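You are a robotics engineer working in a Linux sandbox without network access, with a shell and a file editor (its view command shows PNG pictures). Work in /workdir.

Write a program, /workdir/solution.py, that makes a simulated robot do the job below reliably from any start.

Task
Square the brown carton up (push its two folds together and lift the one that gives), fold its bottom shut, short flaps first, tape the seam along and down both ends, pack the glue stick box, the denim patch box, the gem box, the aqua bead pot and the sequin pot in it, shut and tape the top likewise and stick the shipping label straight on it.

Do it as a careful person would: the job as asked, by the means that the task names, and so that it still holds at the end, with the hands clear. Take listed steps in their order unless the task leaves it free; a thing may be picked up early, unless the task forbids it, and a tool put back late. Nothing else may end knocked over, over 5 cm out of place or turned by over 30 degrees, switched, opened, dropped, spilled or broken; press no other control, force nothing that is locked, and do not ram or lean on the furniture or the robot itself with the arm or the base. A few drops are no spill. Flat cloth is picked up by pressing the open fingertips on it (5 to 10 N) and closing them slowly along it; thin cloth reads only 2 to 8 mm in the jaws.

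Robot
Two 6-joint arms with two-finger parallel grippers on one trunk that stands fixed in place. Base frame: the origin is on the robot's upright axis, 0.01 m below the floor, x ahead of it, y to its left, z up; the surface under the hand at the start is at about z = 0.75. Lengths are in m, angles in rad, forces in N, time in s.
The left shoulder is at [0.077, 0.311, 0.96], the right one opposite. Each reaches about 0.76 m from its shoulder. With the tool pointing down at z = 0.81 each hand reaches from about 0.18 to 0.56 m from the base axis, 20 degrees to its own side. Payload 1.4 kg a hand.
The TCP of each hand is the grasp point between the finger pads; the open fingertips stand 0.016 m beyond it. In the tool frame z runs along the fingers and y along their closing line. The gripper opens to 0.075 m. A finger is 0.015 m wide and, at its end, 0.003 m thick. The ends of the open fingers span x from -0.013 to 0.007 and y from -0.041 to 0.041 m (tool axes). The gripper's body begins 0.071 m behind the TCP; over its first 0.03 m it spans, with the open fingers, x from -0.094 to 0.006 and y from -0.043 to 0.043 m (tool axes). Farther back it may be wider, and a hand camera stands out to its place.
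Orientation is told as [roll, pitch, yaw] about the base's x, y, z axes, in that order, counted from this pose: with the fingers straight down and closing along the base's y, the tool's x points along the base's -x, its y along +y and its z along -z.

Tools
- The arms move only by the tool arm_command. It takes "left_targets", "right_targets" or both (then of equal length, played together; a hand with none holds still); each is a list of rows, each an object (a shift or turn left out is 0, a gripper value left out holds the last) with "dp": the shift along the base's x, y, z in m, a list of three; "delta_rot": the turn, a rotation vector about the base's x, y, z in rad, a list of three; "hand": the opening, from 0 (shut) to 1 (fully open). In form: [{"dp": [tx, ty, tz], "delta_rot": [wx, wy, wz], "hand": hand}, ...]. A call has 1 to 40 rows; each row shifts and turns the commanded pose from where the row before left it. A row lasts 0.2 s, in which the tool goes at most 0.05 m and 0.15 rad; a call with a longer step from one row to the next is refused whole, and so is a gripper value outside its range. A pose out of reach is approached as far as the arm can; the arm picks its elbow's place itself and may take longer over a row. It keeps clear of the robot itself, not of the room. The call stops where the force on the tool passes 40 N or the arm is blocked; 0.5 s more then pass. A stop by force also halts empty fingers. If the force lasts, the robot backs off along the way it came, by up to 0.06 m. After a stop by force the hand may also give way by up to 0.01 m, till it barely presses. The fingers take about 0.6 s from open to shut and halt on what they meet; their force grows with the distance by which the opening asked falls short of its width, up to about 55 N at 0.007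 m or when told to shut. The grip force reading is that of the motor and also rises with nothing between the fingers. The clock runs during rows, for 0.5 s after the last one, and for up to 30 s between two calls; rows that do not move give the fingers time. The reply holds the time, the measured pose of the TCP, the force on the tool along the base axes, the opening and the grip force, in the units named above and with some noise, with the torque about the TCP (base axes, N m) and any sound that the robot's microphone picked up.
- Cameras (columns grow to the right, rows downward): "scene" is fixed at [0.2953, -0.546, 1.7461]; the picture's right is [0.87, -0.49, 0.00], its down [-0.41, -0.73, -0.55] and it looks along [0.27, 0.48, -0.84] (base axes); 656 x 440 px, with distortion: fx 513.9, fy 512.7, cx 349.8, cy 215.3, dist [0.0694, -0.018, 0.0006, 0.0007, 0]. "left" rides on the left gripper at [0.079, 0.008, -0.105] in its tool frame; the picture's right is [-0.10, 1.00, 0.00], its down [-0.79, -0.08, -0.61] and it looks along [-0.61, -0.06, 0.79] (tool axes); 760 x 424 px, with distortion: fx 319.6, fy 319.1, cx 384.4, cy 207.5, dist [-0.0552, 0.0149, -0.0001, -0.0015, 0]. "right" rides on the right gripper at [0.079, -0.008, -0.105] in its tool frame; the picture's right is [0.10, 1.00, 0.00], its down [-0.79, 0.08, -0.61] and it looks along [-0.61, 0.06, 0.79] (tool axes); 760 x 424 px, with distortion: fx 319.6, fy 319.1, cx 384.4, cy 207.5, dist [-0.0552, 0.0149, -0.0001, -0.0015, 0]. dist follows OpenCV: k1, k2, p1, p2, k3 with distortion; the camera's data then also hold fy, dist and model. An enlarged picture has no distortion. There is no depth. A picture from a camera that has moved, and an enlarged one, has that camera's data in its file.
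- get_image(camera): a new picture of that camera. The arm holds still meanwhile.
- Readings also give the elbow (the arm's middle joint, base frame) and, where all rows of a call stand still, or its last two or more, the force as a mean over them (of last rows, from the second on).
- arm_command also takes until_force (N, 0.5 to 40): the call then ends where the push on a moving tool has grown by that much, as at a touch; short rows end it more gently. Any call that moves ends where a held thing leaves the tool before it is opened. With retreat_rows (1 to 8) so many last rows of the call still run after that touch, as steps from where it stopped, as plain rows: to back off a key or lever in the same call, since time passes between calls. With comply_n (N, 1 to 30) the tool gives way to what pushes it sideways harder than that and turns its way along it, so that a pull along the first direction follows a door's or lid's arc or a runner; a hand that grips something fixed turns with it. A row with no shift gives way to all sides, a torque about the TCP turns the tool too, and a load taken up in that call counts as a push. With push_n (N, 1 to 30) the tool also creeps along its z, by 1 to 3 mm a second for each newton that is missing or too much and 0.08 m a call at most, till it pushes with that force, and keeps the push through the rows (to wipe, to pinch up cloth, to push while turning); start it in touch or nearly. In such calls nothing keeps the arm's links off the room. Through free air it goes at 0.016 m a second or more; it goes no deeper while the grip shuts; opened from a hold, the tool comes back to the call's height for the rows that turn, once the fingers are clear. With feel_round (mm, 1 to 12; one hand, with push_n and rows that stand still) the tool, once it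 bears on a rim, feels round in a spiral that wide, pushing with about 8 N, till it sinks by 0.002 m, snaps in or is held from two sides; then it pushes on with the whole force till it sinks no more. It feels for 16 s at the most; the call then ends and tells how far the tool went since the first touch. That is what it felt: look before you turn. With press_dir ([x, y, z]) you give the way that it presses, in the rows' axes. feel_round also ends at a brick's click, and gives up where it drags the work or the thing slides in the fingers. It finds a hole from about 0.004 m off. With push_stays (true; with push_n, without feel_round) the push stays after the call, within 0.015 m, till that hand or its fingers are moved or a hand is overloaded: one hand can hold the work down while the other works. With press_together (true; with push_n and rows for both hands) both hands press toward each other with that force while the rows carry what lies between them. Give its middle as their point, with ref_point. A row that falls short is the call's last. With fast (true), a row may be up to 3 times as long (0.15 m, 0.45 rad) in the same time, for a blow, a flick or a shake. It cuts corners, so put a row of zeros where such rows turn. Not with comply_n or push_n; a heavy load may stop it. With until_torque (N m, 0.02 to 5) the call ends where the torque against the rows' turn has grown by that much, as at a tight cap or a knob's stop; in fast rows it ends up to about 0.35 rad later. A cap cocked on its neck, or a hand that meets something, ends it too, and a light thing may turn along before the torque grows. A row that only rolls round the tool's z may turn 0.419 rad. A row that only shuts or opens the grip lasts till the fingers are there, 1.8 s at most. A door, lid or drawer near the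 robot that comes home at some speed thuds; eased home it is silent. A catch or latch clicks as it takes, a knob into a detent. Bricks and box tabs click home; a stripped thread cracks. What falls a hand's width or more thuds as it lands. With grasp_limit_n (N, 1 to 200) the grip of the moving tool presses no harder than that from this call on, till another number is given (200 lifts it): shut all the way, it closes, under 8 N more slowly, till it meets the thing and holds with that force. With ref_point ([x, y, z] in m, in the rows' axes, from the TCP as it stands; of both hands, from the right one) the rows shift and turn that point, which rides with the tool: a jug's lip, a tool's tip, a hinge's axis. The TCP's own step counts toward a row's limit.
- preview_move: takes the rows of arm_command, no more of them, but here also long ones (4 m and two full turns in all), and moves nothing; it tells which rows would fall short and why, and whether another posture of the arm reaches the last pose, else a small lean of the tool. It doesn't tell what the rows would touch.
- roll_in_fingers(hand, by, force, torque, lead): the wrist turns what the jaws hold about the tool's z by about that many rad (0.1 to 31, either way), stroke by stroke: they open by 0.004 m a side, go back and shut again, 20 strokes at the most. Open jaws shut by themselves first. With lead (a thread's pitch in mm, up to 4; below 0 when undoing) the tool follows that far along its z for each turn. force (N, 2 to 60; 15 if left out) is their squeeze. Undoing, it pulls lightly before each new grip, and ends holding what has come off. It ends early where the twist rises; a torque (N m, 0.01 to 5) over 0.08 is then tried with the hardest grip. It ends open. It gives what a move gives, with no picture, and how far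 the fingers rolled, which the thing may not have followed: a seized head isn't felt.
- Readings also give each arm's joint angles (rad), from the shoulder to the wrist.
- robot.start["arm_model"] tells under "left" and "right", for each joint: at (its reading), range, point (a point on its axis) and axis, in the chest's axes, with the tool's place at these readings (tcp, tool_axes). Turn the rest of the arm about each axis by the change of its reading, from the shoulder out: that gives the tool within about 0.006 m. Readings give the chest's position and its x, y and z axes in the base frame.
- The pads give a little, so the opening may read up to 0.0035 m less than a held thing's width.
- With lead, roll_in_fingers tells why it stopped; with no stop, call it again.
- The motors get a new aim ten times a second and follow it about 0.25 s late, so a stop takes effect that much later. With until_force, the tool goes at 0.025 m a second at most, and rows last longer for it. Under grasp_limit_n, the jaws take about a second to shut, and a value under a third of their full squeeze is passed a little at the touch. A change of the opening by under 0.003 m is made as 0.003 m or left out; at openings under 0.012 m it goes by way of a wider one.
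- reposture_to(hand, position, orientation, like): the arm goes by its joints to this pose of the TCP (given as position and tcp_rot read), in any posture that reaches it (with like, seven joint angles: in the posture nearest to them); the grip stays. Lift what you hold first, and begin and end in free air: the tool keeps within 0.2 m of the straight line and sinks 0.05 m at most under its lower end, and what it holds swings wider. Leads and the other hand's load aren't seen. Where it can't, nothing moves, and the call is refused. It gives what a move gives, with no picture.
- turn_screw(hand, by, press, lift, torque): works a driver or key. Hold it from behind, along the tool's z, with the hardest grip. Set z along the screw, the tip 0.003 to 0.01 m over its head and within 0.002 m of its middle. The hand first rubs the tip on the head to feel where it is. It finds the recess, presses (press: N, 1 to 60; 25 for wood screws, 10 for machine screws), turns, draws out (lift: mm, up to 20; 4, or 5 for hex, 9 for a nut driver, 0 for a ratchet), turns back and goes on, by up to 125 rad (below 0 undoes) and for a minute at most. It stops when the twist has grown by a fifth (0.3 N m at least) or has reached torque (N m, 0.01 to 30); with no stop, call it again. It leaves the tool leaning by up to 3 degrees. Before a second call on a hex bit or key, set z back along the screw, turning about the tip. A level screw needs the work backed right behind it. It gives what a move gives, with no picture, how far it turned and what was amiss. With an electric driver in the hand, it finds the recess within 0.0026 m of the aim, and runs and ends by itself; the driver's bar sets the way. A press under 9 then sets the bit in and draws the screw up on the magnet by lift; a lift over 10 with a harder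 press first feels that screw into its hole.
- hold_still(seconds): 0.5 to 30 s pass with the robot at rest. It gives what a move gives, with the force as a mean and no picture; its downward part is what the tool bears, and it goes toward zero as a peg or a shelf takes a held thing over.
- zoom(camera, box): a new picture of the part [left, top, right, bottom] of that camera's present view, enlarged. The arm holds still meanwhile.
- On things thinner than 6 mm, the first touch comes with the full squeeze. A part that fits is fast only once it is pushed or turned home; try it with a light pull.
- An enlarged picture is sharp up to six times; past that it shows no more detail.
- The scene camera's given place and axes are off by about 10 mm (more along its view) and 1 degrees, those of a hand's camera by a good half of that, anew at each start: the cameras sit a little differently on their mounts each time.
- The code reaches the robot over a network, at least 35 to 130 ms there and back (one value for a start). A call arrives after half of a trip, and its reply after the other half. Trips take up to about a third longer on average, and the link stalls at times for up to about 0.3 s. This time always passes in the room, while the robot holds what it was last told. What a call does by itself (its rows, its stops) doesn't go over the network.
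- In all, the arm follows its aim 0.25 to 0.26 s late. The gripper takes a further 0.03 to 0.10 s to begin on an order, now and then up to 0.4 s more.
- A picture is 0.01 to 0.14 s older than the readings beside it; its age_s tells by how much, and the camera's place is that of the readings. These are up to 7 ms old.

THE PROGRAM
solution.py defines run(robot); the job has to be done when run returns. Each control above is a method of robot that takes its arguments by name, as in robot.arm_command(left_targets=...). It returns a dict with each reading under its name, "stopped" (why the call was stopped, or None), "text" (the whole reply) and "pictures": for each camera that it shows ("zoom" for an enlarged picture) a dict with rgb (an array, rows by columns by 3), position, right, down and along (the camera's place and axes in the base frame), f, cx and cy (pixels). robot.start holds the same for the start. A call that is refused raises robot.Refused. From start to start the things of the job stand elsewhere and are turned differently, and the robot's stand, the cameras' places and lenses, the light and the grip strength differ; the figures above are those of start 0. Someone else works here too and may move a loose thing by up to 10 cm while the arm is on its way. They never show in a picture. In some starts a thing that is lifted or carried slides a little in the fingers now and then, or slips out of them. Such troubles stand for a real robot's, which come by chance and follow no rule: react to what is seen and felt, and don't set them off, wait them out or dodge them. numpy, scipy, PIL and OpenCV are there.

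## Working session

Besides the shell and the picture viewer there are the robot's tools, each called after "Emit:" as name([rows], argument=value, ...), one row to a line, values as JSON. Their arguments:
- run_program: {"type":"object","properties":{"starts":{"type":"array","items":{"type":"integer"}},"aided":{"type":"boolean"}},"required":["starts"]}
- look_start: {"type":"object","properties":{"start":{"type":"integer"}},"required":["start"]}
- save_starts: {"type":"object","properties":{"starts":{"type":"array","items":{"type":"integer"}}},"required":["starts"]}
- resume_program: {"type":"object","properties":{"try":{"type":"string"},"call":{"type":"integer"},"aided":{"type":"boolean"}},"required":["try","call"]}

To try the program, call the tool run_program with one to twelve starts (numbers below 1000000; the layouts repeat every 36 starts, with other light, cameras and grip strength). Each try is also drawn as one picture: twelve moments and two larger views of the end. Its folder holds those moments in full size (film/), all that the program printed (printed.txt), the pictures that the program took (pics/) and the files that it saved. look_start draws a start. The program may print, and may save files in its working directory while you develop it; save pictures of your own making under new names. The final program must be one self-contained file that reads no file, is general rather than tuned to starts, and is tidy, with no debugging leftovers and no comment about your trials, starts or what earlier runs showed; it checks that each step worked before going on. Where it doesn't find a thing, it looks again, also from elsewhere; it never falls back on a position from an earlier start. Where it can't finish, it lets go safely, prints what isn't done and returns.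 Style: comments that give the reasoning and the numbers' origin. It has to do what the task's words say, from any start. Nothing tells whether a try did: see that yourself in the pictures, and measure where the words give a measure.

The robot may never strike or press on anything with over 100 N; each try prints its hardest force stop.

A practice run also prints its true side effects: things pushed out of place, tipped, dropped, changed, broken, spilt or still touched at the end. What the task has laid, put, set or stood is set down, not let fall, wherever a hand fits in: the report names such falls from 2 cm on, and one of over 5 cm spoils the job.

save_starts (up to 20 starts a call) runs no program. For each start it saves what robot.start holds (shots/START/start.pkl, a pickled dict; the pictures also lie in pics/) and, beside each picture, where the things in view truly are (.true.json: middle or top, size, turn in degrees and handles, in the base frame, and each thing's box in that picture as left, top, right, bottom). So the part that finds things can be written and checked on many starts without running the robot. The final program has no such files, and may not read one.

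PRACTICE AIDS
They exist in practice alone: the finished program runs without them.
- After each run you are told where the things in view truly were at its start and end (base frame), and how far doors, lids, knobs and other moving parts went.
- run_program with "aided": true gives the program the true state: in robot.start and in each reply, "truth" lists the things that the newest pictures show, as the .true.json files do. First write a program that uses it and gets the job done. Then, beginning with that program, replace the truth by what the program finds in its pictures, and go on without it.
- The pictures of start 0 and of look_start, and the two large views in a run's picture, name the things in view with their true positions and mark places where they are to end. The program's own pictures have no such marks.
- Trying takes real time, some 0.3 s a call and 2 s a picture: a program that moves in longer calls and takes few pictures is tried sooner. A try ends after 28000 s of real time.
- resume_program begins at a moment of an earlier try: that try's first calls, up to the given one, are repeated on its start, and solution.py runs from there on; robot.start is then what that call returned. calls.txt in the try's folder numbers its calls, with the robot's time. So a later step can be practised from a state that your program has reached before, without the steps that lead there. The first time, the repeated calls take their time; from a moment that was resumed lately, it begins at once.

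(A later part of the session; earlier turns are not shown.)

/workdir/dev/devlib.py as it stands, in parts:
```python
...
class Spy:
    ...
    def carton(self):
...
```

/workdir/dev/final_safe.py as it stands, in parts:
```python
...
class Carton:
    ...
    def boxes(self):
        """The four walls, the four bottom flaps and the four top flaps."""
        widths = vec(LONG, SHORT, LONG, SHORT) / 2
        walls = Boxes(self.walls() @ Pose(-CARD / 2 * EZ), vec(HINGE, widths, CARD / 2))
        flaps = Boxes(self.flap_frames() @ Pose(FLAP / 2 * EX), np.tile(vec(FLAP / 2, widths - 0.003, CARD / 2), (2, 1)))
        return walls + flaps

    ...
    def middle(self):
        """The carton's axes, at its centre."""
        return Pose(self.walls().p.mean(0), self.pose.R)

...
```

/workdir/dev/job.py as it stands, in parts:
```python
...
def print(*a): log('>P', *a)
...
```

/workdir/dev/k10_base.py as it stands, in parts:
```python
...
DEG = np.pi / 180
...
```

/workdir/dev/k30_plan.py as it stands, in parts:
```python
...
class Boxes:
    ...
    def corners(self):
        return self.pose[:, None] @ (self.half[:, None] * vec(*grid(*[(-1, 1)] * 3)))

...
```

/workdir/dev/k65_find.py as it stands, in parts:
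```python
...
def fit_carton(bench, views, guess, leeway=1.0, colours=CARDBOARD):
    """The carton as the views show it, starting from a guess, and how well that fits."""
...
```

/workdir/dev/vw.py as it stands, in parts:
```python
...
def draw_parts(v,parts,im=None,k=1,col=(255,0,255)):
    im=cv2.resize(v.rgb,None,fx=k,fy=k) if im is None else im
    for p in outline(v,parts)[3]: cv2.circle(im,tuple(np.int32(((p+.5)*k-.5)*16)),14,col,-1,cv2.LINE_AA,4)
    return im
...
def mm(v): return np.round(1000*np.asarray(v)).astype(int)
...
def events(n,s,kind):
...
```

```bash
cd /workdir && cat dev/k65_find.py
```

```text
# ----------------------------------------------------------------------------
# Finding the things of the job
# ----------------------------------------------------------------------------
ITEM_COLOURS = dict(zip(ITEMS, (GREEN, PURPLE, PINK | RED, BLUE, YELLOW)))


def look_of_item(name):
    """Upright, a box is told by the white field on it and a pot by its white lid."""
    (long, wide, high), colour = ITEM_SIZES[name], ITEM_COLOURS[ITEM_OF[name]]
    parts, pattern = SHAPES[name].corners(), [(patch(0.7 * long, 0.4 * wide, high), colour)]
    if "pot" in name and name.endswith(ON_ITS_SIDE):
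        parts = convex(Pose(high / 2 * EZ, rot(EX, np.pi / 2)) @ ring(long / 2 - 0.001, (-wide / 2, wide / 2)))
    elif "pot" in name:
        parts = convex(ring(long / 2, vec(0, 0.008) + (high - 0.008) * (name in ITEMS)), ring(long / 2 - 0.002, (0, high)))
        if name in ITEMS:
            pattern = [(patch(long / 2, long / 2, high), WHITE), (ring(long / 4, 0.004), colour)]
    elif name in ITEMS:
        rim = colour | CARDBOARD * (colour == YELLOW)  # from afar a thin yellow rim blurs into the board
        return (convex(border(0.88 * long, 0.58 * wide, high)), WHITE, all_but(WHITE),
                [(border(long - 0.005, wide - 0.008, high), rim), (patch(0.8 * long, 0.4 * wide, high), WHITE)])
    return parts, colour | WHITE | DARK, CARDBOARD | TABLETOP, pattern


# What each thing looks like: its telling parts, the colours inside and outside their outline, and a pattern to search for.
# From afar the glue stick box's thin yellow rim blurs into the board, so it is sought last.
LOOKS = {
    GUN: (convex(ring(0.037, 0.052), GUN_HANDLE.corners()[0]), RED, all_but(RED),
          [(ring(0.022, 0.052), RED), (ring(0.046, 0.052), CARDBOARD), (GUN_HANDLE.pose @ patch(0.11, 0.008, 0), RED)]),
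    FEEDER: (convex(LABEL_ON_FEEDER @ LABEL_CORNERS), WHITE, DARK | TABLETOP | BLUE,
             [(LABEL_ON_FEEDER @ border(0.1, 0.062, 0), WHITE), (border(0.11, 0.11, 0.01), DARK | BLUE),
              (border(0.085, 0.094, 0.075)[np.r_[-7:8]], DARK | BLUE)]),
    BOARD: (BOARD_SHAPE.corners(), CARDBOARD, TABLETOP,
            [(border(0.28, 0.17, 0.004), BROWN), (border(0.28, 0.17, 0.004), all_but(TABLETOP)), (border(0.32, 0.21, 0.004), TABLETOP)]),
    **{name: look_of_item(name) for name in ITEM_SIZES}}
GOOD_FIT = 0.45


def lacks_colour(name, views, place):
    """Printed matter has white fields like a box, but not its colour, which covers 6 % of a box or more."""
    if "box" not in name:
        return False
    seen = np.concatenate([view.colours[silhouette(view, SHAPES[name].at(place).corners())] for view in views])
    return (seen & ITEM_COLOURS[ITEM_OF[name]] > 0).sum() < 0.01 * (seen != HIDDEN).sum()


def sight(bench, name, views, near, reach=None):
    """Where and how well the views show a thing, if at all: about at the pose `near`, or within `reach` of that point."""
    parts, inside, outside, pattern = LOOKS[name]
    others = bench.carton.boxes() + bench.things(set(bench.places) - {name, BOARD})
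    for _ in range(3 if reach else 1):
        place = search(views, pattern, planar(*near[:2], bench.table + 0.004, 0), reach, np.arange(-180, 180, 10) * DEG, others) if reach else near
        foot = vec(*place.p[:2], bench.table)
        on_board = name in ITEM_SIZES and bench.things([BOARD]).distance(foot) < 0.001
        place, quality = fit_place(views, parts, Pose(foot + on_board * BOARD_HEIGHT * EZ, place.R), inside, outside, others)
        # From close by much of a thing is in shade, so less is asked where it only has to be confirmed.
        confirmed = not reach and length(place.p - near.p) < 0.006 and quality > 0.25
        if confirmed or quality > GOOD_FIT and not lacks_colour(name, views, place):
            return place, quality
        others += SHAPES[name].at(place)  # something that only looks like it
    return None, 0


def locate(bench, names, views, near, reach=None):
    """Note the place of the one among `names` that the views show best. Returns whether they show any."""
    name, place, quality = max(((name, *sight(bench, name, views, near, reach)) for name in names), key=lambda fit: fit[2])
    if quality:
        bench.places[name] = place
    return quality > 0


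def locate_flat_carton(bench, views, height):
    """The same for the flat carton, which also tells the table's height if that is known only within `height`."""
    flat, long, wide = Carton(Pose((0, SHORT / 2, CARD))), 2 * (HINGE[0] + FLAP), LONG + SHORT
    pattern = [(patch(long - 0.03, wide - 0.03, 0.008), BROWN), (border(long + 0.03, wide + 0.03, 0), TABLETOP)]
    others = bench.things(bench.places)
    place = search(views, pattern, Pose((0.5, 0, bench.table)), 0.5, np.arange(-90, 90, 5) * DEG, others)
    place, quality = fit_place(views, flat.boxes().corners(), place, CARDBOARD, TABLETOP, others, height)
    if quality > GOOD_FIT:
        bench.table, bench.carton = place.p[2], flat.changed(place @ flat.pose)
    return quality > GOOD_FIT


def map_table(bench, views, features):
    """The table's front edge, and boxes round all else that is on it."""
    known = bench.carton.boxes() + bench.things(bench.places)
    colours = [colours_beside(view, known) for view in views]
    cells = vec(np.arange(0.1, 0.9, 0.01)[:, None], np.arange(-0.8, 0.8, 0.01), bench.table)
    bare, covered = [agreement(views, colours, cells, wanted) for wanted in (TABLETOP, all_but(TABLETOP))]
    # The edge is the line behind which most of the bare table lies, and least else.
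    edges = planar(*grid(np.arange(0.1, 0.4, 0.005), [0], [bench.table], np.arange(-15, 16) * DEG))
    bench.edge = max(edges, key=lambda edge: (bare - covered)[:35][(edge.inv() @ cells[:35])[..., 0] > 0].sum())
    taken = ndimage.binary_opening((bare < 0.1) & (covered > 0.3) & ((bench.edge.inv() @ cells)[..., 0] > 0.02), np.ones((3, 3)))
    # Cloth lies up to 0.09 high. What is taller shows by its features.
    tall = features[(features[:, 2] > bench.table + 0.06) & (length(features - (0.6, 0, bench.table)) < 0.8) & (features[:, 0] > 0.4)]
    points = np.vstack([cells[taken] + 0.05 * EZ, tall[(length(tall[:, None] - tall) < 0.05).sum(1) > 4]])
    # What is white all along the table's end is a wall.
    white = cells[0, (agreement(views, colours, cells, WHITE | DARK)[25:55] > 0.6).mean(0) > 0.5, 1]
    walls = Boxes.spanning(*[(0, 1.2, *sorted((beyond[np.abs(beyond).argmin()], 2 * beyond[0])), 0, 2)
                             for beyond in (white[white > 0.55], white[white < -0.55]) if len(beyond) > 3])
    points = points[((known + walls).distance(points * (1, 1, 0) + bench.table * EZ) > 0.02) & (points[:, 0] < 0.9)]
    block = np.unique(np.floor((points[:, 1:] - (0, bench.table)) / 0.1), axis=0, return_inverse=True)[1].ravel()
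    parts = [points[block == k] for k in np.unique(block)]
    bench.clutter = walls + Boxes.spanning(*[np.c_[part.min(0) - (0.005, 0.01, 0.05), part.max(0) + (0.02, 0.01, 0.04)]
                                             for part in parts if length(part[:, :2]).min() < 0.87])


def survey(bench):
    def is_found(name):
        """The items are sought on their board first."""
        return BOARD in bench.places and locate(bench, [name], views, bench.places[BOARD].p, 0.2) or locate(bench, [name], views, (0.5, 0), 0.7)

    views, features = calibrate(bench)
    bench.gains = {side: white_balance(views[SIDES.index(side)::2], bench.table) for side in SIDES}
    for view in views:
        name_colours(view, bench.gains[view.side])
    for turn in (15 * DEG, -15 * DEG, None):
        bench.places, missing = {}, CARTON
        if locate_flat_carton(bench, views, 0.02):
            missing = " and the ".join(name for name in (GUN, FEEDER, BOARD, *ITEMS) if not is_found(name))
        if not missing:
            return map_table(bench, views, features)
        require(turn, f"the {missing} can't be seen")
        for q in SURVEY[1:7]:
            bench.travel({side: tool_pose(side, q + (turn, 0, 0, 0, 0, turn)) for side in SIDES})
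            views += bench.views()


# Directions from which the hands look at something: first these, and if that isn't enough, the next.
VIEWPOINTS = [{side: vec(x, -MIRROR[side] * y, 1) for side in SIDES} for x, y in ((-0.5, 0.7), (-0.6, 0.15), (0, 1.2))]


def look_about(bench, near, eyes, reach):
    """Views of the table about a point, by the hands that needn't go farther than half the `reach` to the other side."""
    return bench.look(vec(*near[:2], bench.table), {side: eyes[side] for side in SIDES if MIRROR[side] * near[1] < reach / 2}, 0.36)


def find(bench, name, *spots):
    """Look for a thing, first near some spots and then all over the table."""
    views = []
    for (eyes, reach), near in itertools.product(zip(VIEWPOINTS, (0.2, 0.4, 0.7)), spots):
        views += look_about(bench, near, eyes, reach)
        if locate(bench, [name], views, near, reach):
            return
    if name in ITEM_OF:  # it may have tipped over, so it counts as lost
        del bench.places[name]
        bench.last_ways.setdefault(ITEM_OF[name], (spots[0], spots[-1]))
    raise Failed(f"the {name} can't be seen")


def beside_carton(bench):
    """What may be mistaken for cardboard or hide it: the other things, the hands' loads and the wooden floor."""
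    floor = Boxes.spanning((-0.5, 0, -1, 1, -0.01, 0)).at(bench.edge)
    loads = [SHAPES[name].at(bench.arms.pose(side) @ pose) for side, (name, pose, _) in bench.held.items()]
    return sum(loads, bench.things(bench.places) + floor)


def fit_carton(bench, views, guess, leeway=1.0, colours=CARDBOARD):
    """The carton as the views show it, starting from a guess, and how well that fits."""
    def state(x):
        carton = guess.sheared(guess.corner + x[3])
        return Carton(carton.pose.turned(x[2] * EZ, guess.middle.p).shifted(vec(*x[:2], 0)), carton.corner, guess.flaps + free * x[4:].reshape(2, 4))

    # Flaps that are turned in keep the carton square. Those that it rests on and those that are shut stay as they are.
    shear = 0.3 if guess.flaps.max() < 40 * DEG else 0.03
    free = (guess.flaps < vec(89.5, 60, 89.5, 60) * DEG) & np.array([[guess.up != TOP], [guess.up != BOTTOM]]) & (not guess.is_flat)
    x, quality = fit_outline(views, lambda x: state(x).boxes().corners(), np.r_[leeway * vec(0.03, 0.03, 0.25, shear), [0.15 * leeway**0.5] * 8],
                             colours, all_but(colours), beside_carton(bench), (30, 20, 12, 7, 4, 4)[2 * (leeway < 1):])
    return state(x), quality


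def measure_short_flaps(views, carton):
    """The open carton with its upper short flaps where their free edges show most contrast; folded in, they are no part of its outline."""
    end, angles, half = carton.up, np.arange(-80, 126, 2) * DEG, SHORT / 2 - 0.003
    rim = np.vstack([vec(FLAP, half * np.linspace(-0.85, 0.85, 20), 0), vec(*grid(np.linspace(0.03, FLAP - 0.008, 7), (-half, half)), 0)])
    out = 0.006 * np.where(rim[:, :1] == FLAP, EX, np.sign(rim) * EY)
    for wall in 2 * SHORT_WALLS:
        frames = carton.flap_frames()[end, wall] @ Pose(R=rot(-EY, angles - carton.flaps[end, wall]))
        points, others, score = frames[:, None, None] @ np.array([rim - out, rim + out]), carton.boxes()[np.arange(12) != 4 + 4 * end + wall], 0
        for view in views:
            pixels = view.project(points)
            shade = np.log(sample(cv2.blur(view.rgb, (3, 3)), pixels, 0) + 15.0)
            colours = sample(view.colours, pixels, HIDDEN)
            contrast = np.minimum(np.abs(shade[:, 0] - shade[:, 1]).max(-1) / 0.3, 1) * (colours[:, 0] & (CARDBOARD | MIXED) > 0)
            in_sight = (colours != HIDDEN).all(1) & ~others.hide(view.pose.p, points[:, 0])
            score += (in_sight * np.clip(length(pixels[:, 0] - pixels[:, 1]) / 4 - 0.5, 0, 1) * (contrast - 0.4)).sum(1)
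        score = ndimage.gaussian_filter1d(score, 1.5) - 3 * np.minimum(np.abs(angles - carton.flaps[end, wall]), 1)
        carton = carton.changed(flaps={(end, wall): angles[score.argmax()]})
    return carton


def tape_shows(views, carton):
    """Whether the seam is, all along, of a deeper colour than the card beside it (by 0.2 to 0.4 if taped) and, unlike a gap, as bright."""
    x = np.linspace(-0.1, 0.1, 11)[:, None]
    (tint, light), (card_tint, card_light) = [
        np.transpose([np.median(sample(np.dstack([view.saturation, view.rgb[..., 0]]), view.project(points), unseen), 1) for view in views])
        for y, unseen in ((0.013, 0), (0.06, 1)) for points in [carton.lid @ vec(x, y * vec(-1, -0.7, 0.7, 1), 0)]]
    return ((tint > card_tint + 0.13) & (light > 0.85 * card_light)).any(1).all()


def measure_long_flaps(bench, views, carton):
    """The standing carton's fit, or one with quite other angles of the upper long flaps if that is clearly better."""
    best = fit_carton(bench, views, carton, 0.3)
    if carton.flaps[carton.up, SHORT_WALLS].min() > 60 * DEG and tape_shows(views, best[0]):
        return fit_carton(bench, views, best[0].changed(flaps={carton.up: np.pi / 2}), 0.3)
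    for wall in LONG_WALLS:
        other = max((fit_carton(bench, views, best[0].changed(flaps={(carton.up, wall): angle * DEG}), 0.3)
                     for angle in (-50, -25, 0, 25, 50, 70, 90)), key=lambda fit: fit[1])
        best = other if other[1] > best[1] + 0.045 else best
    return best


def seek_carton(bench, views, guess):
    """Fits for a carton that is about as guessed, but may be anywhere near, turned, and sheared while it is open."""
    foot = Pose(vec(*guess.middle.p[:2], bench.table))
    for shape in [guess] + [guess.sheared(60 * DEG)] * int(guess.flaps.max() < 40 * DEG and guess.corner > 70 * DEG):
        pattern = [(0.97 * (shape.boxes().balls(0.025)[:, :3] - foot.p), CARDBOARD)]
        place = search(views, pattern, foot, 0.35, np.arange(-90, 90, 10) * DEG, beside_carton(bench))
        for turn in np.arange(0, 180, 30) * DEG:
            yield fit_carton(bench, views, shape.changed(Pose(place.p, rot(EZ, wrap(place.yaw + turn, np.pi))) @ foot.inv() @ shape.pose))


def find_carton(bench, *other_guesses):
    """Look at the carton. If it isn't as expected, it may be as one of the other guesses; a second look has to confirm that."""
    views, guesses = [], (bench.carton, *other_guesses)
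    for eyes in VIEWPOINTS:
        views += bench.look(bench.carton.middle.p, {side: eyes[side] for side in SIDES if side not in bench.held}, 0.42)
        carton, quality = fit_carton(bench, views, bench.carton)
        if quality < 0.72:
            other = max((fit for guess in guesses for fit in seek_carton(bench, views, guess)), key=lambda fit: fit[1])
            carton, quality = other if other[1] > quality + 0.03 else (carton, quality)
        if carton.up is not None:
            carton, quality = measure_long_flaps(bench, views, carton)
        if carton.is_open:
            carton, quality = fit_carton(bench, views, measure_short_flaps(views, carton), 0.3)
        as_expected = (carton.middle.gap(bench.carton.middle) < (0.04, 0.35)).all()
        if quality > 0.4:
            bench.carton = carton
        if quality > 0.6 and (as_expected or eyes is VIEWPOINTS[-1]):
            return views
    raise Failed("the carton can't be made out")


def has_moved(bench, name, sides):
    """Look from where the hands are whether a thing is still in its place, and find it again if not."""
    views = bench.views(*sides)
    if name == CARTON:
        # From so near little of the outline shows, much of it in shade, so another place counts only if it fits clearly better.
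        (_, staying), (seen, moving) = [fit_carton(bench, views, bench.carton, leeway, CARDBOARD | DARK) for leeway in (0.06, 1)]
        if staying > 0.45 and (moving < staying + 0.05 or (bench.carton.middle.gap(seen.middle) < (0.012, 0.1)).all()):
            return False
        find_carton(bench)
        return True
    before = bench.places[name]
    if not locate(bench, [name], views, before):
        find(bench, name, before.p)
        return True
    return (before.gap(bench.places[name]) > (0.004, 0.06)).any()


def approach(bench, name, what, make_plans, opening):
    """Choose a plan and bring the hands to its start; anew if the thing has been moved by the time they are there."""
    scores = []
    for look_again in (True, True, False):
        plans = make_plans()
        scores.append(min(score for score, _ in plans))
        require(scores[-1] < scores[0] + 4, f"the {name} has got to where it is hard to reach")
        plan, *details = bench.decide(what, plans)
        bench.travel({side: REST[side] for side in SIDES if side not in plan})
        bench.travel(step_of(plan, 0), opening if isinstance(opening, dict) else dict.fromkeys(plan, opening))
        if not (look_again and has_moved(bench, name, [side for side in plan if side not in bench.held])):
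            return plan, *details
```

```bash
cd /workdir && grep -n '^def \|^[A-Z_]* =' dev/k70_carton.py; sed -n '/^def roll_over/,$p' dev/k70_carton.py; W=170 dev/Q 73 112 398 437
```

```text
9:UNFOLDING = np.array([(3, 0.17, 0.01, 3, 0), (4.3, 0.17, 0.01, 16, 0), (5.3, 0.17, 0.01, 21, 0), (14, 0.169, 0.012, 20, 0),
12:SET_TIME = 50  # s; a crease keeps 0.6 of the angle that it was bent to, and two thirds if it is held there so long
13:SQUARE_ENOUGH = 68 * DEG  # the short flaps do the rest as they go in between the long ones
16:SKIM_FORCE = 2.5  # keeps a fingertip down on the table
17:DRAG_RADIUS = 0.11  # the mean lever of the table's friction about the flat carton's middle
20:def plan_unfolding(bench, follow):
50:def square_up(bench):
91:def upright(x, y, yaw, end):
96:def crowding(bench, points, gap):
101:def footing(bench, middle):
106:def flap_grips(width):
113:def plan_carries(bench, goal, cost, end):
134:def grip_flaps(bench, plan):
142:def carry_by_flap(bench, goals, end):
155:def plan_shoves(bench, way, spot, inward):
173:def shove_carton(bench, rate, wish):
208:def plan_slide(bench, goal, cost):
231:def slide_carton(bench, goals):
246:def choose_site(bench, posture, rate, wish):
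263:def wish_to_stay(bench):
268:def rate_standing_up(bench, end):
273:def bring_carton(bench, end, rate, wish):
294:def plan_roll(bench, wall, shift, turn):
326:def roll_over(bench):
def roll_over(bench):
    """Two shut fingertips on the short walls make a hinge, by which the carton is rolled over its lower edge."""
    arms = bench.arms
    if bench.carton.up != BOTTOM:
        return

    def plans():
        middle, yaw = bench.carton.middle.p, bench.carton.lid.yaw - np.pi / 2
        far = max(LONG_WALLS, key=lambda wall: bench.carton.walls().p[wall, 0])
        return [plan_roll(bench, far, vec(x - middle[0], y, 0), to * DEG - yaw) for x, y, to in zip(*grid((0.45, 0.5), (-0.03, 0.02), (0, 25)))]

    plan, pushes, lying = approach(bench, CARTON, "turn the carton over", plans, 0)
    arms.settle(*SIDES, tolerance=0.004, tries=2)
    arms.move(step_of(plan, 1), speed=0.04)
    before, bench.carton = bench.carton, lying
    for k in range(1, len(plan[LEFT]) - 1):
        arms.move(step_of(plan, k), speed=0.05, push=step_of(pushes, k))
    arms.press(dict.fromkeys(SIDES, ZERO))
    arms.move(step_of(plan, -1), speed=0.06)
    find_carton(bench, before)
    require(bench.carton.up != BOTTOM, "the carton fell back")
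#399 | L[.329 .039 1.082] e[2 -2 -1] F[-4 7 -6]
#400 | L[.286 -.065 .889] e[-1 2 -2] F[-1 5 5]
#401 | R[.317 -.304 1.059] e[-1 0 0] F[-1 5 -3]
#402 | R[.53 -.306 .895] e[-1 -2 0] F[-1 -2 3]
#403 | R[.531 -.305 .891] e[0 -1 -3] F[0 -2 3]
#407 | R[.53 -.304 .89 ] e[-1 0 -5] F[5 -5 0]
#408 | R[.531 -.303 .896] e[0 1 2] F[6 -6 -2]
#409 | L[.312 -.088 .889] e[-1 3 -2] F[-5 6 4] | R[.506 -.281 .895] e[1 0 0] F[7 -9 -2]
#410 | L[.311 -.088 .886] e[-2 3 -6] F[-14 12 -3] | R[.508 -.281 .894] e[3 -1 -1] F[8 -5 -1] C[.516, -.08, .876] y137
#411 | L[.309 -.085 .946] e[-4 6 -24] F[-10 9 -9] | R[.503 -.278 .974] e[-2 3 1] F[10 -9 -4] C[.499, -.107, .879] y136 t62
#412 | L[.315 -.043 .958] e[-6 5 -24] F[-1 1 -4] | R[.422 -.295 .987] e[-5 4 2] F[9 -13 1] C[.462, -.151, .865] y114 t47
#413 | L[.313 -.046 .939] e[-9 2 -17] F[-6 7 5] | R[.424 -.297 .959] e[-3 2 0] F[6 -9 2] C[.457, -.15, .84] y115 t45
#414 | L[.379 -.011 .932] e[-11 5 -28] F[-14 14 -1] | R[.494 -.258 .971] e[-1 10 7] F[-2 -7 0] C[.503, -.137, .827] y116 t33
#415 | L[.452 .019 .92 ] e[-6 4 -17] F[-14 13 1] | R[.563 -.232 .941] e[-1 4 1] F[-5 -9 -1] C[.541, -.114, .796] y115 t20
#416 | L[.46 .021 .889] e[0 5 -6] F[-5 9 4] | R[.566 -.234 .894] e[0 0 -3] F[6 -13 2] C[.514, -.121, .755] y114 t6
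#417 | L[.461 .022 .888] e[1 6 -6] F[1 0 3] | R[.565 -.236 .897] e[-1 -1 0] F[-6 2 0] C[.502, -.12, .74] y114 t0
#418 | L[.445 .049 .893] e[0 1 -1] F[4 -4 -6] | R[.58 -.267 .894] e[-1 -1 -3] F[-8 6 0]
#419 | L[.372 .046 1.024] e[-3 2 -5] F[1 2 4] C[.502, -.12, .74] y114 t0
#420 | L[.374 .045 1.026] e[-1 0 -3] F[0 2 3] w74.4
#421 | R[.391 -.281 1.054] e[-3 0 0] F[6 -1 5] C[.502, -.12, .74] y114 t0
#422 | R[.394 -.281 1.053] e[0 0 -2] F[6 -1 5] w74.8
#426 | R[.268 -.459 1.019] e[-2 1 -1] F[6 -3 3] w74.8 C[.502, -.12, .74] y114 t0
#427 | L[.322 -.069 1.049] e[-2 0 -3] F[1 11 -3] w74.4 C[.502, -.12, .74] y114 t0
#428 | R[.351 -.191 1.074] e[-1 -1 -3] F[4 -3 3] w74.8
#432 | L[.44 .073 1.041] e[1 3 -1] F[6 -6 4] w74.4
#433 | R[.442 -.338 1.015] e[-2 0 -3] F[-8 5 -5] w74.8
> #436 C (.499,-.114,24) upNone c89 90,90,90,90 -8,0,1,-0 | moved d[-1 5 -12] r1 c1 f1@6 
>P While turning the carton over: the carton can't be made out.
#437 | L[.44 .072 1.04 ] e[1 1 -2] F[7 -6 4] w74.4
```

```bash
cd /workdir && cat dev/vw.py | head -120; cat dev/ev.py
```

```text
exec(open('/workdir/dev/off.py').read())
import time
_src=open('/workdir/dev/devlib.py').read()
exec(_src[_src.index('def true_flat'):_src.index('OFFSETS =')]); exec(_src[_src.index('def plain'):_src.index('class DevBench')])
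log=print
class TR:
    def __init__(s,truth,table): s.truth=truth; s.seen=set(truth); s.table=table
def bench_at(n,s,call=None):
    S=pickle.load(open(rundir(n,s)+'/states.pkl','rb')); b=bench0(); vars(b).update(unplain(S[max(k for k in S if call is None or k<=call)])); return b
def run_views(n,s,sel=None):
    d=rundir(n,s); L=pickle.load(open(d+'/views.pkl','rb')); H=hist(n,s); b=bench_at(n,s)
    shots=[h for h in H if h['call'] in('get_image','zoom')]
    fs=sorted(glob.glob(d+'/pics/*.png'),key=lambda f:int(os.path.basename(f).split('_')[0]))[-len(shots):]
    F={h['n']:(f,h) for h,f in zip(shots,fs)}; V=[]
    off=H[-1]['offset']; ROOT_SHIFT.update(H[-1].get('root',{}))
    if int(n)==59:
        E,b.features=pickle.load(open(f'/workdir/dev/cal/cal{s}.pkl','rb')); off={}
        for k,x in zip(SIDES,E): off[k],b.mount_errors[k],ROOT_SHIFT[k]=x[:6],nudge(x[6:12]),x[12:]
    run_views.bench=b
    for e in L:
        if sel and not sel(e): continue
        f,h=F[e['n']]; k=e['side']
        v=View(loadpic(f),k,{m:q+off[m]-h['offset'][m] for m,q in((k,e['q']),(OTHER[k],e['other']))},e['opening'],b.mounts[k]@b.mount_errors[k]); v.e=e; v.file=f; V.append(v)
    return V
def survey_truth(V):
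    T={}
    for v in V: T.update(v.e['truth'])
    z=np.mean([T[k]['foot_top_z'][0] for k in ('order board','label feeder') if k in T]+[T['gem box']['centre'][2]-0.021,T['shipping label']['centre'][2]-0.0753,T['brown carton back wall']['centre'][2]-0.0115])
    r=TR(T,z); return z,true_carton(r),{k:true_place(r,k) for k in SHAPES}
def draw(v,boxes,col=(255,0,255),im=None,k=1):
    im=v.rgb.copy() if im is None else im
    for c in v.project(boxes.corners()):
        for i in range(8):
            for j in (1,2,4):
                if not i&j and np.abs(c[[i,i|j]]).max()<5000: cv2.line(im,*[tuple(np.int32(((c[m]+.5)*k-.5)*16)) for m in (i,i|j)],col,1,cv2.LINE_AA,4)
    return im
def ortho(V,frame,x,y,res,pick='median'):
    P=frame@vec(np.arange(*x,res)[::-1,None],np.arange(*y,res)[None,::-1],0); out=[]
    for v in V:
        px=v.project(P).astype(np.float32); im=cv2.remap(v.rgb,px,None,cv2.INTER_LINEAR).astype(np.float32)
        u,w=px[...,0],px[...,1]; ok=(u>1)&(u<758)&(w>1)&(w<400)&(w<165+1.5*np.abs(u-385))&(unit(v.pose.p-P)@frame.R[:,2]>0.6); im[~ok]=np.nan; out.append(im)
    import warnings; warnings.simplefilter('ignore')
    return np.nan_to_num(np.nanmedian(out,0)).astype(np.uint8)
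def colour_views(V,gain=None,z=0.74):
    gain=gain or {k:white_balance([v for v in V if v.side==k][:14],z) for k in SIDES}
    for v in V: name_colours(v,gain[v.side])
    return gain
def draw_parts(v,parts,im=None,k=1,col=(255,0,255)):
    im=cv2.resize(v.rgb,None,fx=k,fy=k) if im is None else im
    for p in outline(v,parts)[3]: cv2.circle(im,tuple(np.int32(((p+.5)*k-.5)*16)),14,col,-1,cv2.LINE_AA,4)
    return im
PAL={HIDDEN:(0,0,0),MIXED:(0,255,255),DARK:(70,70,70),WHITE:(255,255,255),TABLETOP:(120,170,140),GREEN:(0,200,0),BROWN:(160,110,60),ORANGE:(255,130,0),YELLOW:(255,255,0),RED:(255,0,0),PINK:(255,120,200),PURPLE:(140,0,200),BLUE:(0,60,255)}
def painted(v):
    im=np.zeros_like(v.rgb)
    for k,c in PAL.items(): im[v.colours==k]=c
    return im
def crop(im,px,w=120,h=90,k=2):
    u,t=np.int32(px); u=np.clip(u,w//2,im.shape[1]-w//2); t=np.clip(t,h//2,im.shape[0]-h//2)
    return cv2.resize(im[t-h//2:t+h//2,u-w//2:u+w//2],None,fx=k,fy=k,interpolation=cv2.INTER_NEAREST)
def trace(n,s,a,z):
    "yields call number, true carton (in my frame), true-ish hand poses"
    H=hist(n,s); b=bench_at(n,s,a); c=b.carton.changed(b.carton.pose.shifted(-b.off))
    for h in H:
        if not a<=h['n']<=z or 'left_position' not in h: continue
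        JOINT_ZERO.update(h['offset']); ROOT_SHIFT.update(h['root'])
        A=object.__new__(Arms); A.reply=h; A.sent={k:Pose(*v) for k,v in h['sent'].items()}
        T={t['name']:t for t in h.get('truth') or []}
        if sum(k.startswith('brown carton') for k in T)>=4: c=true_carton(TR(T,b.table),c)
        yield h,c.changed(c.pose.shifted(b.off)),{k:A.pose(k) for k in SIDES}
def mm(v): return np.round(1000*np.asarray(v)).astype(int)
class StillArms:
    def __init__(s,v): s.v=v
    def pose(s,k): return tool_pose(k,s.v.joints[k])
def events(n,s,kind):
    "yields event, bench at that time, its coloured views"
    E=pickle.load(open(rundir(n,s)+'/events.pkl','rb')); L=pickle.load(open(rundir(n,s)+'/views.pkl','rb'))
    for e in E:
        if e['kind']!=kind: continue
        def load(e=e):
            ns={x['n'] for x in L[e['views'][0]:e['views'][1]]}; V=run_views(n,s,lambda x:x['n'] in ns)
            b=bench0(); vars(b).update(unplain(e['state'])); colour_views(V,b.gains); b.arms=StillArms(V[-1]); return b,V
        yield unplain({k:v for k,v in e.items() if k!='state'}),load
def planning(b):
    b.arms=FakeArms(); b.arms.push={k:ZERO for k in SIDES}; b.arms.berth=0; b.arms.point={k:TIP for k in SIDES}; b.arms.burden={k:(ZERO,ZERO) for k in SIDES}; return b
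def state_at(n,s,call):
    "bench as at the last event up to that call"
    e=[e for e in pickle.load(open(rundir(n,s)+'/events.pkl','rb')) if e['n']<=call][-1]; b=planning(bench0()); vars(b).update(unplain(e['state']))
    if e['kind']=='carton': b.carton=unplain(e['got'])
    return b
# ev.py run start call [scale] : the views of the event that ends at that call
import sys
exec(open('/workdir/dev/vw.py').read())
rows=[]
for a in sys.argv[2:]:
    s,call=map(int,a.split(':')); n=int(sys.argv[1])
    E=pickle.load(open(rundir(n,s)+'/events.pkl','rb')); L=pickle.load(open(rundir(n,s)+'/views.pkl','rb'))
    e=min(E,key=lambda e:abs(e['n']-call)); ns={x['n'] for x in L[e['views'][0]:e['views'][1]]} if e['n']==call else {x['n'] for x in [x for x in L if x['n']<=call][-2:]}
    V=run_views(n,s,lambda x:x['n'] in ns)[:2]
    rows.append(np.hstack([v.rgb for v in (V*2)[:2]]))
cv2.imwrite('/workdir/dev/m.png',cv2.resize(np.vstack(rows),None,fx=float(os.environ.get('K',.7)),fy=float(os.environ.get('K',.7)),interpolation=cv2.INTER_AREA)[...,::-1])
```

```bash
cd /workdir && python3 dev/ev.py 73 112:436 && python3 -c "
from PIL import Image; print(Image.open('/workdir/dev/m.png').size)"
```

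```text
(1064, 297)
```

```bash
cd /workdir && cat > /tmp/a.py <<'E'
exec(open('/workdir/dev/vw.py').read())
for e,load in events(73,112,'carton'):
    if e['n']!=436: continue
    print(e.keys())
    b,V=load()
    T=e['true'] if 'true' in e else None
    print(len(V))
    for nv in (2,4,6):
        for nm,c in (('belief',b.carton),('true',T),('got',e['got'])):
            f,q=fit_carton(b,V[:nv],c)
            print(nv,nm,round(q,2),f.up,mm(f.middle.p),round(f.corner/DEG),np.round(f.flaps/DEG))
    ims=[draw_parts(v,b.carton.boxes().corners()) for v in V]
    ims=[draw_parts(v,T.boxes().corners(),im,col=(0,255,255)) for v,im in zip(V,ims)]
    cv2.imwrite('/workdir/dev/m.png',cv2.resize(np.vstack([np.hstack(ims[i:i+2]) for i in (0,2,4)]),None,fx=.75,fy=.75,interpolation=cv2.INTER_AREA)[...,::-1])
E
python3 /tmp/a.py; sed -n '/^def plan_roll/,/^def roll_over/p' dev/k70_carton.py
```

```text
dict_keys(['kind', 'n', 'views', 'exp', 'guesses', 'got', 'truth', 'step'])
6
2 belief 0.53 0 [ 459 -128  866] 88 [[90. 90. 90. 90.]
 [-8. -1.  0.  1.]]
def plan_roll(bench, wall, shift, turn):
    """Scored plan for rolling the upturned carton onto a long `wall`, to end shifted and turned about the vertical."""
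    carton, start = bench.carton, bench.carton.middle
    way_round = 1 if wall == BACK_WALL else -1
    shape, axis = carton.boxes().at(start.inv()), start.R[:, 1] * way_round
    edge, hinge = vec(HINGE[0] + FLAP, 0, way_round * (SHORT / 2 + CARD)), vec(-0.022, 0, -way_round * 0.06)
    end = carton.put(start.turned(axis * np.pi / 2).turned(turn * EZ).shifted(shift), bench.table).middle
    # Held there, it hangs tipped by some 30 degrees. Once it is well past the dead point of 43, its edge slides back.
    early = end.shifted(-0.055 * end.R[:, 0])
    landing = early.turned(np.outer(vec(-60, -40, -19) * DEG, rot(EZ, turn) @ axis), early @ edge)
    hanging = start.turned(30 * DEG * axis, start @ hinge)
    hanging = hanging.shifted((bench.table + 0.025 - (hanging @ edge)[2]) * EZ)
    way = stacked([start, start, hanging, landing[0].shifted(0.025 * EZ), *landing, end, end])
    cost = (crowding(bench, way[2:, None] @ shape.balls()[:, :3], 0.025).max() + footing(bench, early @ edge + 0.05 * EX)
            + footing(bench, end.p) + turn**2)
    gaps = np.r_[0.035, np.zeros(len(way) - 2), 0.035]
    turned = rot(EZ, turn * (np.arange(len(way)) > 2) * vec(0, 0.5, 1)[:, None, None]) @ ATTITUDES[:, None]
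    turned = turned.reshape(-1, len(way), 3, 3)
    options, inward = {}, {}
    for side, short in carton.left_to_right(SHORT_WALLS).items():
        out = 1 if short == LEFT_WALL else -1
        inward[side] = -out * way.R[..., 1]
        tips = Pose(way @ (hinge + out * vec(0, LONG / 2 + CARD + gaps, 0)), turned)
        options[side] = tips @ Pose(-TIP), cost / 2 + 3 * (1 - dot(turned[..., 2], inward[side]).min(-1))
    pushes = {side: PINCH_FORCE * inward[side] * (gaps == 0)[:, None] for side in SIDES}
    score, plan = bench.weigh(options, dict.fromkeys(SIDES, 0), [shape.at(pose) for pose in way], pushes=pushes)
    lying = carton.put(end, bench.table)
    if score < HOPELESS:  # from there it has to be stood up by a flap
        score += min(rate_standing_up(bench.supposing(carton=lying), TOP), 3)
    return score, (plan, pushes, lying)


def roll_over(bench):Traceback (most recent call last):
  File "/tmp/a.py", line 10, in <module>
    f,q=fit_carton(b,V[:nv],c)
        ~~~~~~~~~~^^^^^^^^^^^^
  File "/workdir/dev/k65_find.py", line 166, in fit_carton
    shear = 0.3 if guess.flaps.max() < 40 * DEG else 0.03
                   ^^^^^^^^^^^
AttributeError: 'NoneType' object has no attribute 'flaps'
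```

```bash
cd /workdir && cat > /tmp/a.py <<'E'
exec(open('/workdir/dev/vw.py').read())
for e,load in events(73,112,'carton'):
    if e['n']!=436: continue
    b,V=load()
    T=e['truth']; X=e['exp']
    print(b.table, T.boxes().corners()[...,2].min(), b.off)
    for nm,c in (('belief',X),('true',T),('got',e['got'])):
        print(nm,mm(c.middle.p),round(c.corner/DEG),np.round(c.flaps[1]/DEG))
        for nv in (2,6):
            f,q=fit_carton(b,V[:nv],c)
            print('  ',nv,round(q,2),f.up,mm(f.middle.p),round(f.corner/DEG),np.round(f.flaps[1]/DEG))
    ims=[draw_parts(v,X.boxes().corners()) for v in V]
    ims=[draw_parts(v,T.boxes().corners(),im,col=(0,255,255)) for v,im in zip(V,ims)]
    cv2.imwrite('/workdir/dev/m.png',cv2.resize(np.vstack([np.hstack(ims[i:i+2]) for i in (0,2)]),None,fx=.75,fy=.75,interpolation=cv2.INTER_AREA)[...,::-1])
E
python3 /tmp/a.py
```

```text
0.7305738158745924 0.7187632653818232 [-0.002  0.004 -0.008]
belief [ 500 -119  831] 88 [-8. -1.  0.  1.]
   2 0.59 None [ 498 -113  831] 89 [-8. -3. 10.  0.]
   6 0.45 None [ 498 -112  831] 86 [-9. -5. 10.  0.]
true [ 499 -114  819] 89 [-8.  0.  1. -0.]
   2 0.87 None [ 502 -113  819] 89 [-10.   2.  -1.   0.]
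   6 0.91 None [ 503 -114  819] 89 [-11.   1.  -3.   1.]
got [ 457 -129  866] 88 [-8. -1.  0.  1.]
   2 0.53 0 [ 459 -128  866] 88 [-8. -1.  0.  1.]
   6 0.52 0 [ 457 -129  866] 88 [-8. -1.  0.  1.]
```

```bash
cd /workdir && cat dev/k80_tape.py; dev/X 73 131 5 12 | head -60
```

```text
# ----------------------------------------------------------------------------
# The tape gun
# ----------------------------------------------------------------------------
HANDLE_WIDTH, HANDLE_OPENING = 0.022, 0.05
# For taping the hand has to hold the gun the other way round than it can take it from where it lies.
# In that carrying grip the fingers' backs, which slope by 42 degrees, have to clear the roll.
CARRY_GRIPS = stacked([Pose((-0.067 - 0.038 * np.tan(42 * DEG - lean), -0.027, 0.027), down(0, lean)) for lean in np.arange(-20, 21, 5) * DEG])
TAPING_GRIP = Pose((-0.08, -0.027, 0.024), down(np.pi, 0))


def take_gun(bench, grips, *destinations):
    def plans():
        strokes = stacked([bench.places[GUN] @ grips @ Pose(-0.06 * EZ)] + [place @ grips for place in (bench.places[GUN], *destinations)], 1)
        score, plan = bench.without(GUN).weigh({RIGHT: (strokes, 20 * length(grips.p - TAPING_GRIP.p))}, {RIGHT: HANDLE_OPENING}, alone=True)
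        return [(score, (plan,))]

    plan, = approach(bench, GUN, "take the tape gun", plans, HANDLE_OPENING)
    bench.take(RIGHT, GUN, plan[RIGHT][1], HANDLE_WIDTH, 200)


def check_gun_in_hand(bench):
    """See how the gun sits. The pads fix it across the handle, but it may slide and swing between them."""
    bench.check_hold(RIGHT)
    (_, pose, origin), (parts, inside, outside, _) = bench.held[RIGHT], LOOKS[GUN]
    views, hand = bench.views(RIGHT), bench.arms.pose(RIGHT)
    x, quality = fit_outline(views, lambda x: hand @ nudge(x) @ pose @ parts[:1], (0.008, 0.002, 0.006, 0.01, 0.06, 0.01), inside, outside,
                             reaches=(40, 30, 20, 10, 5, 5))
    require(quality > GOOD_FIT, "the tape gun has slid in the fingers")
    bench.note_hold(RIGHT, GUN, nudge(x) @ pose, origin)


def park_gun(bench):
    """Lay the gun crosswise at the right, out of the way and where the hand can take it either way round."""
    x, y, yaw = grid(np.arange(0.3, 0.53, 0.02), np.arange(-0.6, -0.35, 0.02), np.arange(-180, 180, 10) * DEG)
    places = planar(x, y, bench.table, yaw) @ Pose(-TAPING_GRIP.p * (1, 1, 0))
    points, others = places[:, None] @ GUN_SHAPE.balls()[:, :3], bench.without(GUN)
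    cost = (((x - 0.39) / 0.1) ** 2 + excess(points[..., 1].max(-1), -0.45, 0.08) + crowding(others, points, 0.06)
            + excess(bench.carton.boxes().distance(points).min(-1), 0.1, -0.04) + footing(bench, places @ GUN_CENTRE + 0.03 * EX))
    grips = stacked([TAPING_GRIP, *CARRY_GRIPS[4::4]])
    plan = others.choose("park the tape gun", {RIGHT: (places[:, None] @ grips, cost)}, {RIGHT: HANDLE_OPENING})
    place = plan[RIGHT][0] @ TAPING_GRIP.inv()
    take_gun(bench, CARRY_GRIPS, place)
    if bench.gun_home is None:
        bench.gun_home = bench.held[RIGHT][2]
    bench.set_down(RIGHT, place)


def return_gun(bench):
    home = bench.gun_home
    take_gun(bench, CARRY_GRIPS, home)
    bench.set_down(RIGHT, home)
    has_moved(bench, GUN, [RIGHT])
    require((home.gap(bench.places[GUN]) < (0.02, 0.15)).all(), "the tape gun is not back in its place")


def gun_on_lid(x, z, lean):
    return Pose(vec(x, 0, z), rot(-EY, lean) @ axes(EY, -EZ)) @ Pose(-ROLLER)


# The roller's way in the lid's frame: x, z, lean of the gun in degrees, and push along x and z.
END = LONG / 2 + CARD + ROLLER_RADIUS
ROLL_FORCE = 5.0
UP_FIRST_END = {lean: [(-END - 0.03, -0.037, lean, 0, 0), (-END - 0.004, -0.039, lean, 0, 0), (-END, -0.041, lean, ROLL_FORCE, 0),
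                       (-END, -0.008, lean, ROLL_FORCE, 0)] for lean in (40, 28, 16)}  # more upright, the roll clears a low thing
OVER_THE_EDGE = [(-END, -0.008, 32, 0, 0), (-END + 0.002, 0.016, 25, 0, 0)]
FIRST_HALF = [(-0.105, 0.016, 10, 0, 0), (-0.104, 0.0125, 10, 0, -ROLL_FORCE), (-0.015, 0.0125, 10, 0, -ROLL_FORCE)]
SECOND_HALF = [(0.05, 0.0125, 10, 0, -ROLL_FORCE), (0.118, 0.0125, 0, 0, -ROLL_FORCE), (0.118, 0.0125, 0, 0, 0)]
ROUND_THE_EDGE = [(END + 0.006, 0.016, -30, 0, 0), (END + 0.007, 0.0, -43, 0, 0)]
DOWN_LAST_END = [(END + 0.008, -0.012, -47, 0, 0), (END, -0.012, -47, 0, 0), (END, -0.012, -47, -ROLL_FORCE, 0),
                 (END, -0.048, -47, -ROLL_FORCE, 0)]
TEAR_OFF = [(END + 0.03, -0.048, -45, 0, 0), (END + 0.03, 0.06, -12, 0, 0)]
BACK_OVER = [(0.0, 0.06, 15, 0, 0)]
# Meanwhile the left hand pins the carton with so many newtons. Any harder, and its sharp tip may lodge in the card.
PINNED = (ROUND_THE_EDGE, 8.0), (DOWN_LAST_END, 14.0), (TEAR_OFF, 8.0)


def gun_stroke(bench, way):
    x, z, lean = np.transpose(way)[:3]
    return bench.carton.lid @ gun_on_lid(x, z, lean * DEG) @ bench.held[RIGHT][1].inv()


def gun_pushes(bench, way):
    along, up = np.transpose(way)[3:]
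    return apply(bench.carton.lid.R, vec(along, 0, up))


def roller_miss(bench):
    """How far the roller is from where it is wanted, in the lid's axes."""
    arms = bench.arms
    return (arms.pose(RIGHT) @ arms.point[RIGHT] - arms.aim[RIGHT] @ arms.point[RIGHT]) @ bench.carton.lid.R


def roll_tape(bench, way):
    """Lead the roller along a way. Returns the number of rips heard; the tape gives one for about each 0.025 that is laid."""
    heard = ""
    for pose, push in zip(gun_stroke(bench, way), gun_pushes(bench, way)):
        bench.arms.move({RIGHT: pose}, speed=0.025 if push.any() else 0.05, push={RIGHT: push})
        heard += bench.arms.reply.get("heard") or ""
        bench.check_hold(RIGHT)
        require(push[2] > -1 or length(roller_miss(bench)) < 0.022, "the roller has left the seam")
    return heard.count("rip")


def plan_beside_gun(bench, way, forces, holds, cost, opening):
    """The best of the left hand's `holds` on the lid (poses of its fingertips) to press with `forces` while the gun goes its `way`."""
    way, forces = way[:1] + way, np.r_[0, np.broadcast_to(forces, len(way))][:, None]
    strokes = bench.carton.lid @ holds[:, None].shifted(0.05 * (forces == 0) * EZ) @ Pose(-TIP)
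    return bench.weigh({RIGHT: (gun_stroke(bench, way)[None], 0), LEFT: (strokes, cost)}, {LEFT: opening, RIGHT: HANDLE_WIDTH},
                       pushes={LEFT: -forces * EZ, RIGHT: gun_pushes(bench, way)})


def plan_straddle(bench):
    lean, twist, face = grid(np.arange(0, 60, 5) * DEG, np.arange(-20, 21, 10) * DEG, (0, np.pi))
    holds = Pose((0.06, 0, 0), rot(EZ, twist) @ rot(EY, lean) @ rot(EZ, face) @ TOOL_DOWN)
    return plan_beside_gun(bench, FIRST_HALF, HOLD_FORCE, holds, (lean - 0.5) ** 2 + twist**2, FULL_OPENING)


def plan_pin(bench):
    """A fingertip pins the carton to the table; near a corner it would only be a pivot."""
    x, attitude = grid((0.0, 0.025, 0.05, 0.08), range(len(ATTITUDES)))
    holds = Pose(vec(x, -0.066, 0), ATTITUDES[attitude])
    way, forces = zip((SECOND_HALF[-1], PINNED[0][1]), *[(point, force) for part, force in PINNED for point in part])
    return plan_beside_gun(bench, way, forces, holds, 0.5 * tilt(holds.R) ** 2 + (x / 0.08) ** 2, 0)


def as_taping(bench):
    """The bench as it will be, with the flaps down and the gun in the hand."""
    held = {RIGHT: (GUN, TAPING_GRIP.inv(), None), **bench.held}
    return bench.without(GUN).supposing(carton=bench.carton.changed(flaps={bench.carton.up: np.pi / 2}), held=held,
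                                        load={LEFT: NO_BALLS, RIGHT: GUN_SHAPE.at(held[RIGHT][1]).balls()})


def plan_first_end(bench):
    return min((bench.weigh({RIGHT: (gun_stroke(bench, way)[None], (40 - lean) / 30)}, {RIGHT: HANDLE_WIDTH}, alone=True)[0], way)
               for lean, way in UP_FIRST_END.items())


def rate_taping(bench):
    return sum(plan(as_taping(bench))[0] for plan in (plan_first_end, plan_straddle, plan_pin))


def tape_seam(bench):
    """Up the right end, along the seam and down the left end, while the left hand holds the flaps down and steadies the carton."""
    arms = bench.arms
    take_gun(bench, TAPING_GRIP[None])

    def plans():
        scores, (way, hold, pin) = zip(*[plan(as_taping(bench)) for plan in (plan_first_end, plan_straddle, plan_pin)])
        return [(sum(scores), ({RIGHT: gun_stroke(bench, way), LEFT: hold[LEFT].shifted(0.02 * EZ)}, way, hold[LEFT], pin[LEFT]))]

    _, up_first_end, hold, pin = approach(bench, CARTON, "tape the seam", plans, {LEFT: FULL_OPENING})
    check_gun_in_hand(bench)
    ajar, shut = bench.carton, as_taping(bench).carton
    arms.move({LEFT: hold[1]}, speed=0.05, push={LEFT: -HOLD_FORCE * EZ})
    bench.carton = shut
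    rips = [roll_tape(bench, up_first_end[:-1])]
    low_miss = roller_miss(bench)[0]
    rips[0] += roll_tape(bench, up_first_end[-1:])
    # Pressed on the end, the roller tells better than the pictures where that is, unless it has rolled over the edge.
    miss = np.clip(min(roller_miss(bench)[0], low_miss + 0.003), -0.012, 0.012)
    bench.carton = shut.changed(shut.pose.shifted(miss * shut.lid.R[:, 0]))
    rips.append(roll_tape(bench, OVER_THE_EDGE + FIRST_HALF))
    arms.press({LEFT: ZERO})
    arms.move({LEFT: hold[0]})
    bench.rest(LEFT)
    rips.append(roll_tape(bench, SECOND_HALF))
    score, plan = plan_pin(bench)  # anew, with the gun's seat and the carton's end known better
    pin = plan[LEFT] if score < HOPELESS else pin
    bench.travel({LEFT: pin[0]}, {LEFT: 0})
    arms.move({LEFT: pin[1]}, speed=0.05)
    rips.append(0)
    for part, force in PINNED:
        arms.press({LEFT: -force * EZ}, rows=4)
        rips[-1] += roll_tape(bench, part)
    arms.press({LEFT: ZERO})
    arms.move({LEFT: pin[0]})
    bench.rest(LEFT)
    roll_tape(bench, BACK_OVER)
    bench.set_down(RIGHT, bench.held[RIGHT][2])
    views = find_carton(bench, ajar)
    require(min(rips) >= 2, "the tape was not heard to run all the way")  # neither camera gets round to the far end
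    require(tape_shows(views, bench.carton), "the tape does not hold the seam shut")
> STEP 5 #392 t=784
>P While taping the bottom: a move was cut short (stopped in row 7 (right hand): the held thing left the tool; the commanded pose is now the measured 
> #419 C (.433,-.041,49) up0 c91 53,91,53,88 0,-1,-1,1 | moved d[-6 -3 1] r1 c-0 f10@3 
> #452 C (.434,-.035,46) up0 c92 53,91,53,89 -0,-1,-1,1 | moved d[-6 5 1] r2 c1 f11@3 
> #483 C (.406,-.054,34) up0 c89 53,90,53,88 0,-1,-1,1 | moved d[-34 -14 1] r14 c-2 f10@3 
> #513 C (.430,-.037,49) up0 c90 53,90,53,88 -0,-1,-1,1 | moved d[-10 3 1] r1 c2 f10@3 
> #518 has_moved tape gun
> tape the seam 5.8
> #537 gun roller [4 -1 6] handle err [11 6 -4]
> #583 C (.443,-.044,52) up0 c90 90,90,90,90 0,-1,-1,1 | moved d[10 -8 1] r3 c1 f0@7 
>P While taping the bottom: the tape was not heard to run all the way.
> #596 C (.443,-.044,52) up0 c90 90,90,90,90 0,-1,-1,1 | moved d[-6 -2 1] r1 c-1 f0@7 
> #625 C (.438,-.031,46) up0 c90 90,90,90,90 0,-1,-1,1 | moved d[-2 9 1] r2 c-0 f0@4 
> #630 has_moved tape gun
> tape the seam 3.4
>P While taping the bottom: the tape gun is no longer in the right hand.
> #657 C (.438,-.030,46) up0 c90 90,90,90,90 0,-1,-1,1 | moved d[-6 0 1] r0 c-1 f0@7 
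> take the tape gun 4.0
>P While taping the bottom: there is no way to take the tape gun.
> #673 C (.438,-.030,46) up0 c90 90,90,90,90 0,-1,-1,1 | moved d[-5 0 1] r1 c1 f0@7 BAD 
> #703 C (.433,-.037,47) up0 c90 90,90,90,90 1,-1,-1,1 | moved d[-7 3 1] r1 c1 f20@0 
> #733 C (.432,-.036,48) up0 c90 90,90,90,90 1,-1,-1,1 | moved d[-8 4 1] r0 c1 f8@0 
> take the tape gun 4.0
>P While taping the bottom: there is no way to take the tape gun.
> #746 C (.432,-.036,48) up0 c90 90,90,90,90 0,-1,-1,1 | moved d[-5 -1 1] r0 c1 f7@0 
> #775 C (.434,-.030,46) up0 c90 90,90,90,90 -1,-1,-1,1 | moved d[-6 10 1] r2 c2 f5@0 
> #806 C (.427,-.039,50) up0 c90 90,90,90,90 1,-1,-1,1 | moved d[-13 1 1] r2 c1 f7@0 
> #837 C (.433,-.036,47) up0 c90 90,90,90,90 -0,-1,-1,1 | moved d[-7 4 1] r1 c1 f7@0 
> take the tape gun 4.0
>P While taping the bottom: there is no way to take the tape gun.
> #850 C (.433,-.036,47) up0 c90 90,90,90,90 0,-1,-1,1 | moved d[-4 -1 1] r0 c1 f7@0 
> #881 C (.437,-.030,47) up0 c90 90,90,90,90 0,-1,-1,1 | moved d[-3 10 1] r1 c1 f5@0 
> take the tape gun 4.0
>P While taping the bottom: there is no way to take the tape gun.
> GAVE UP 5
```

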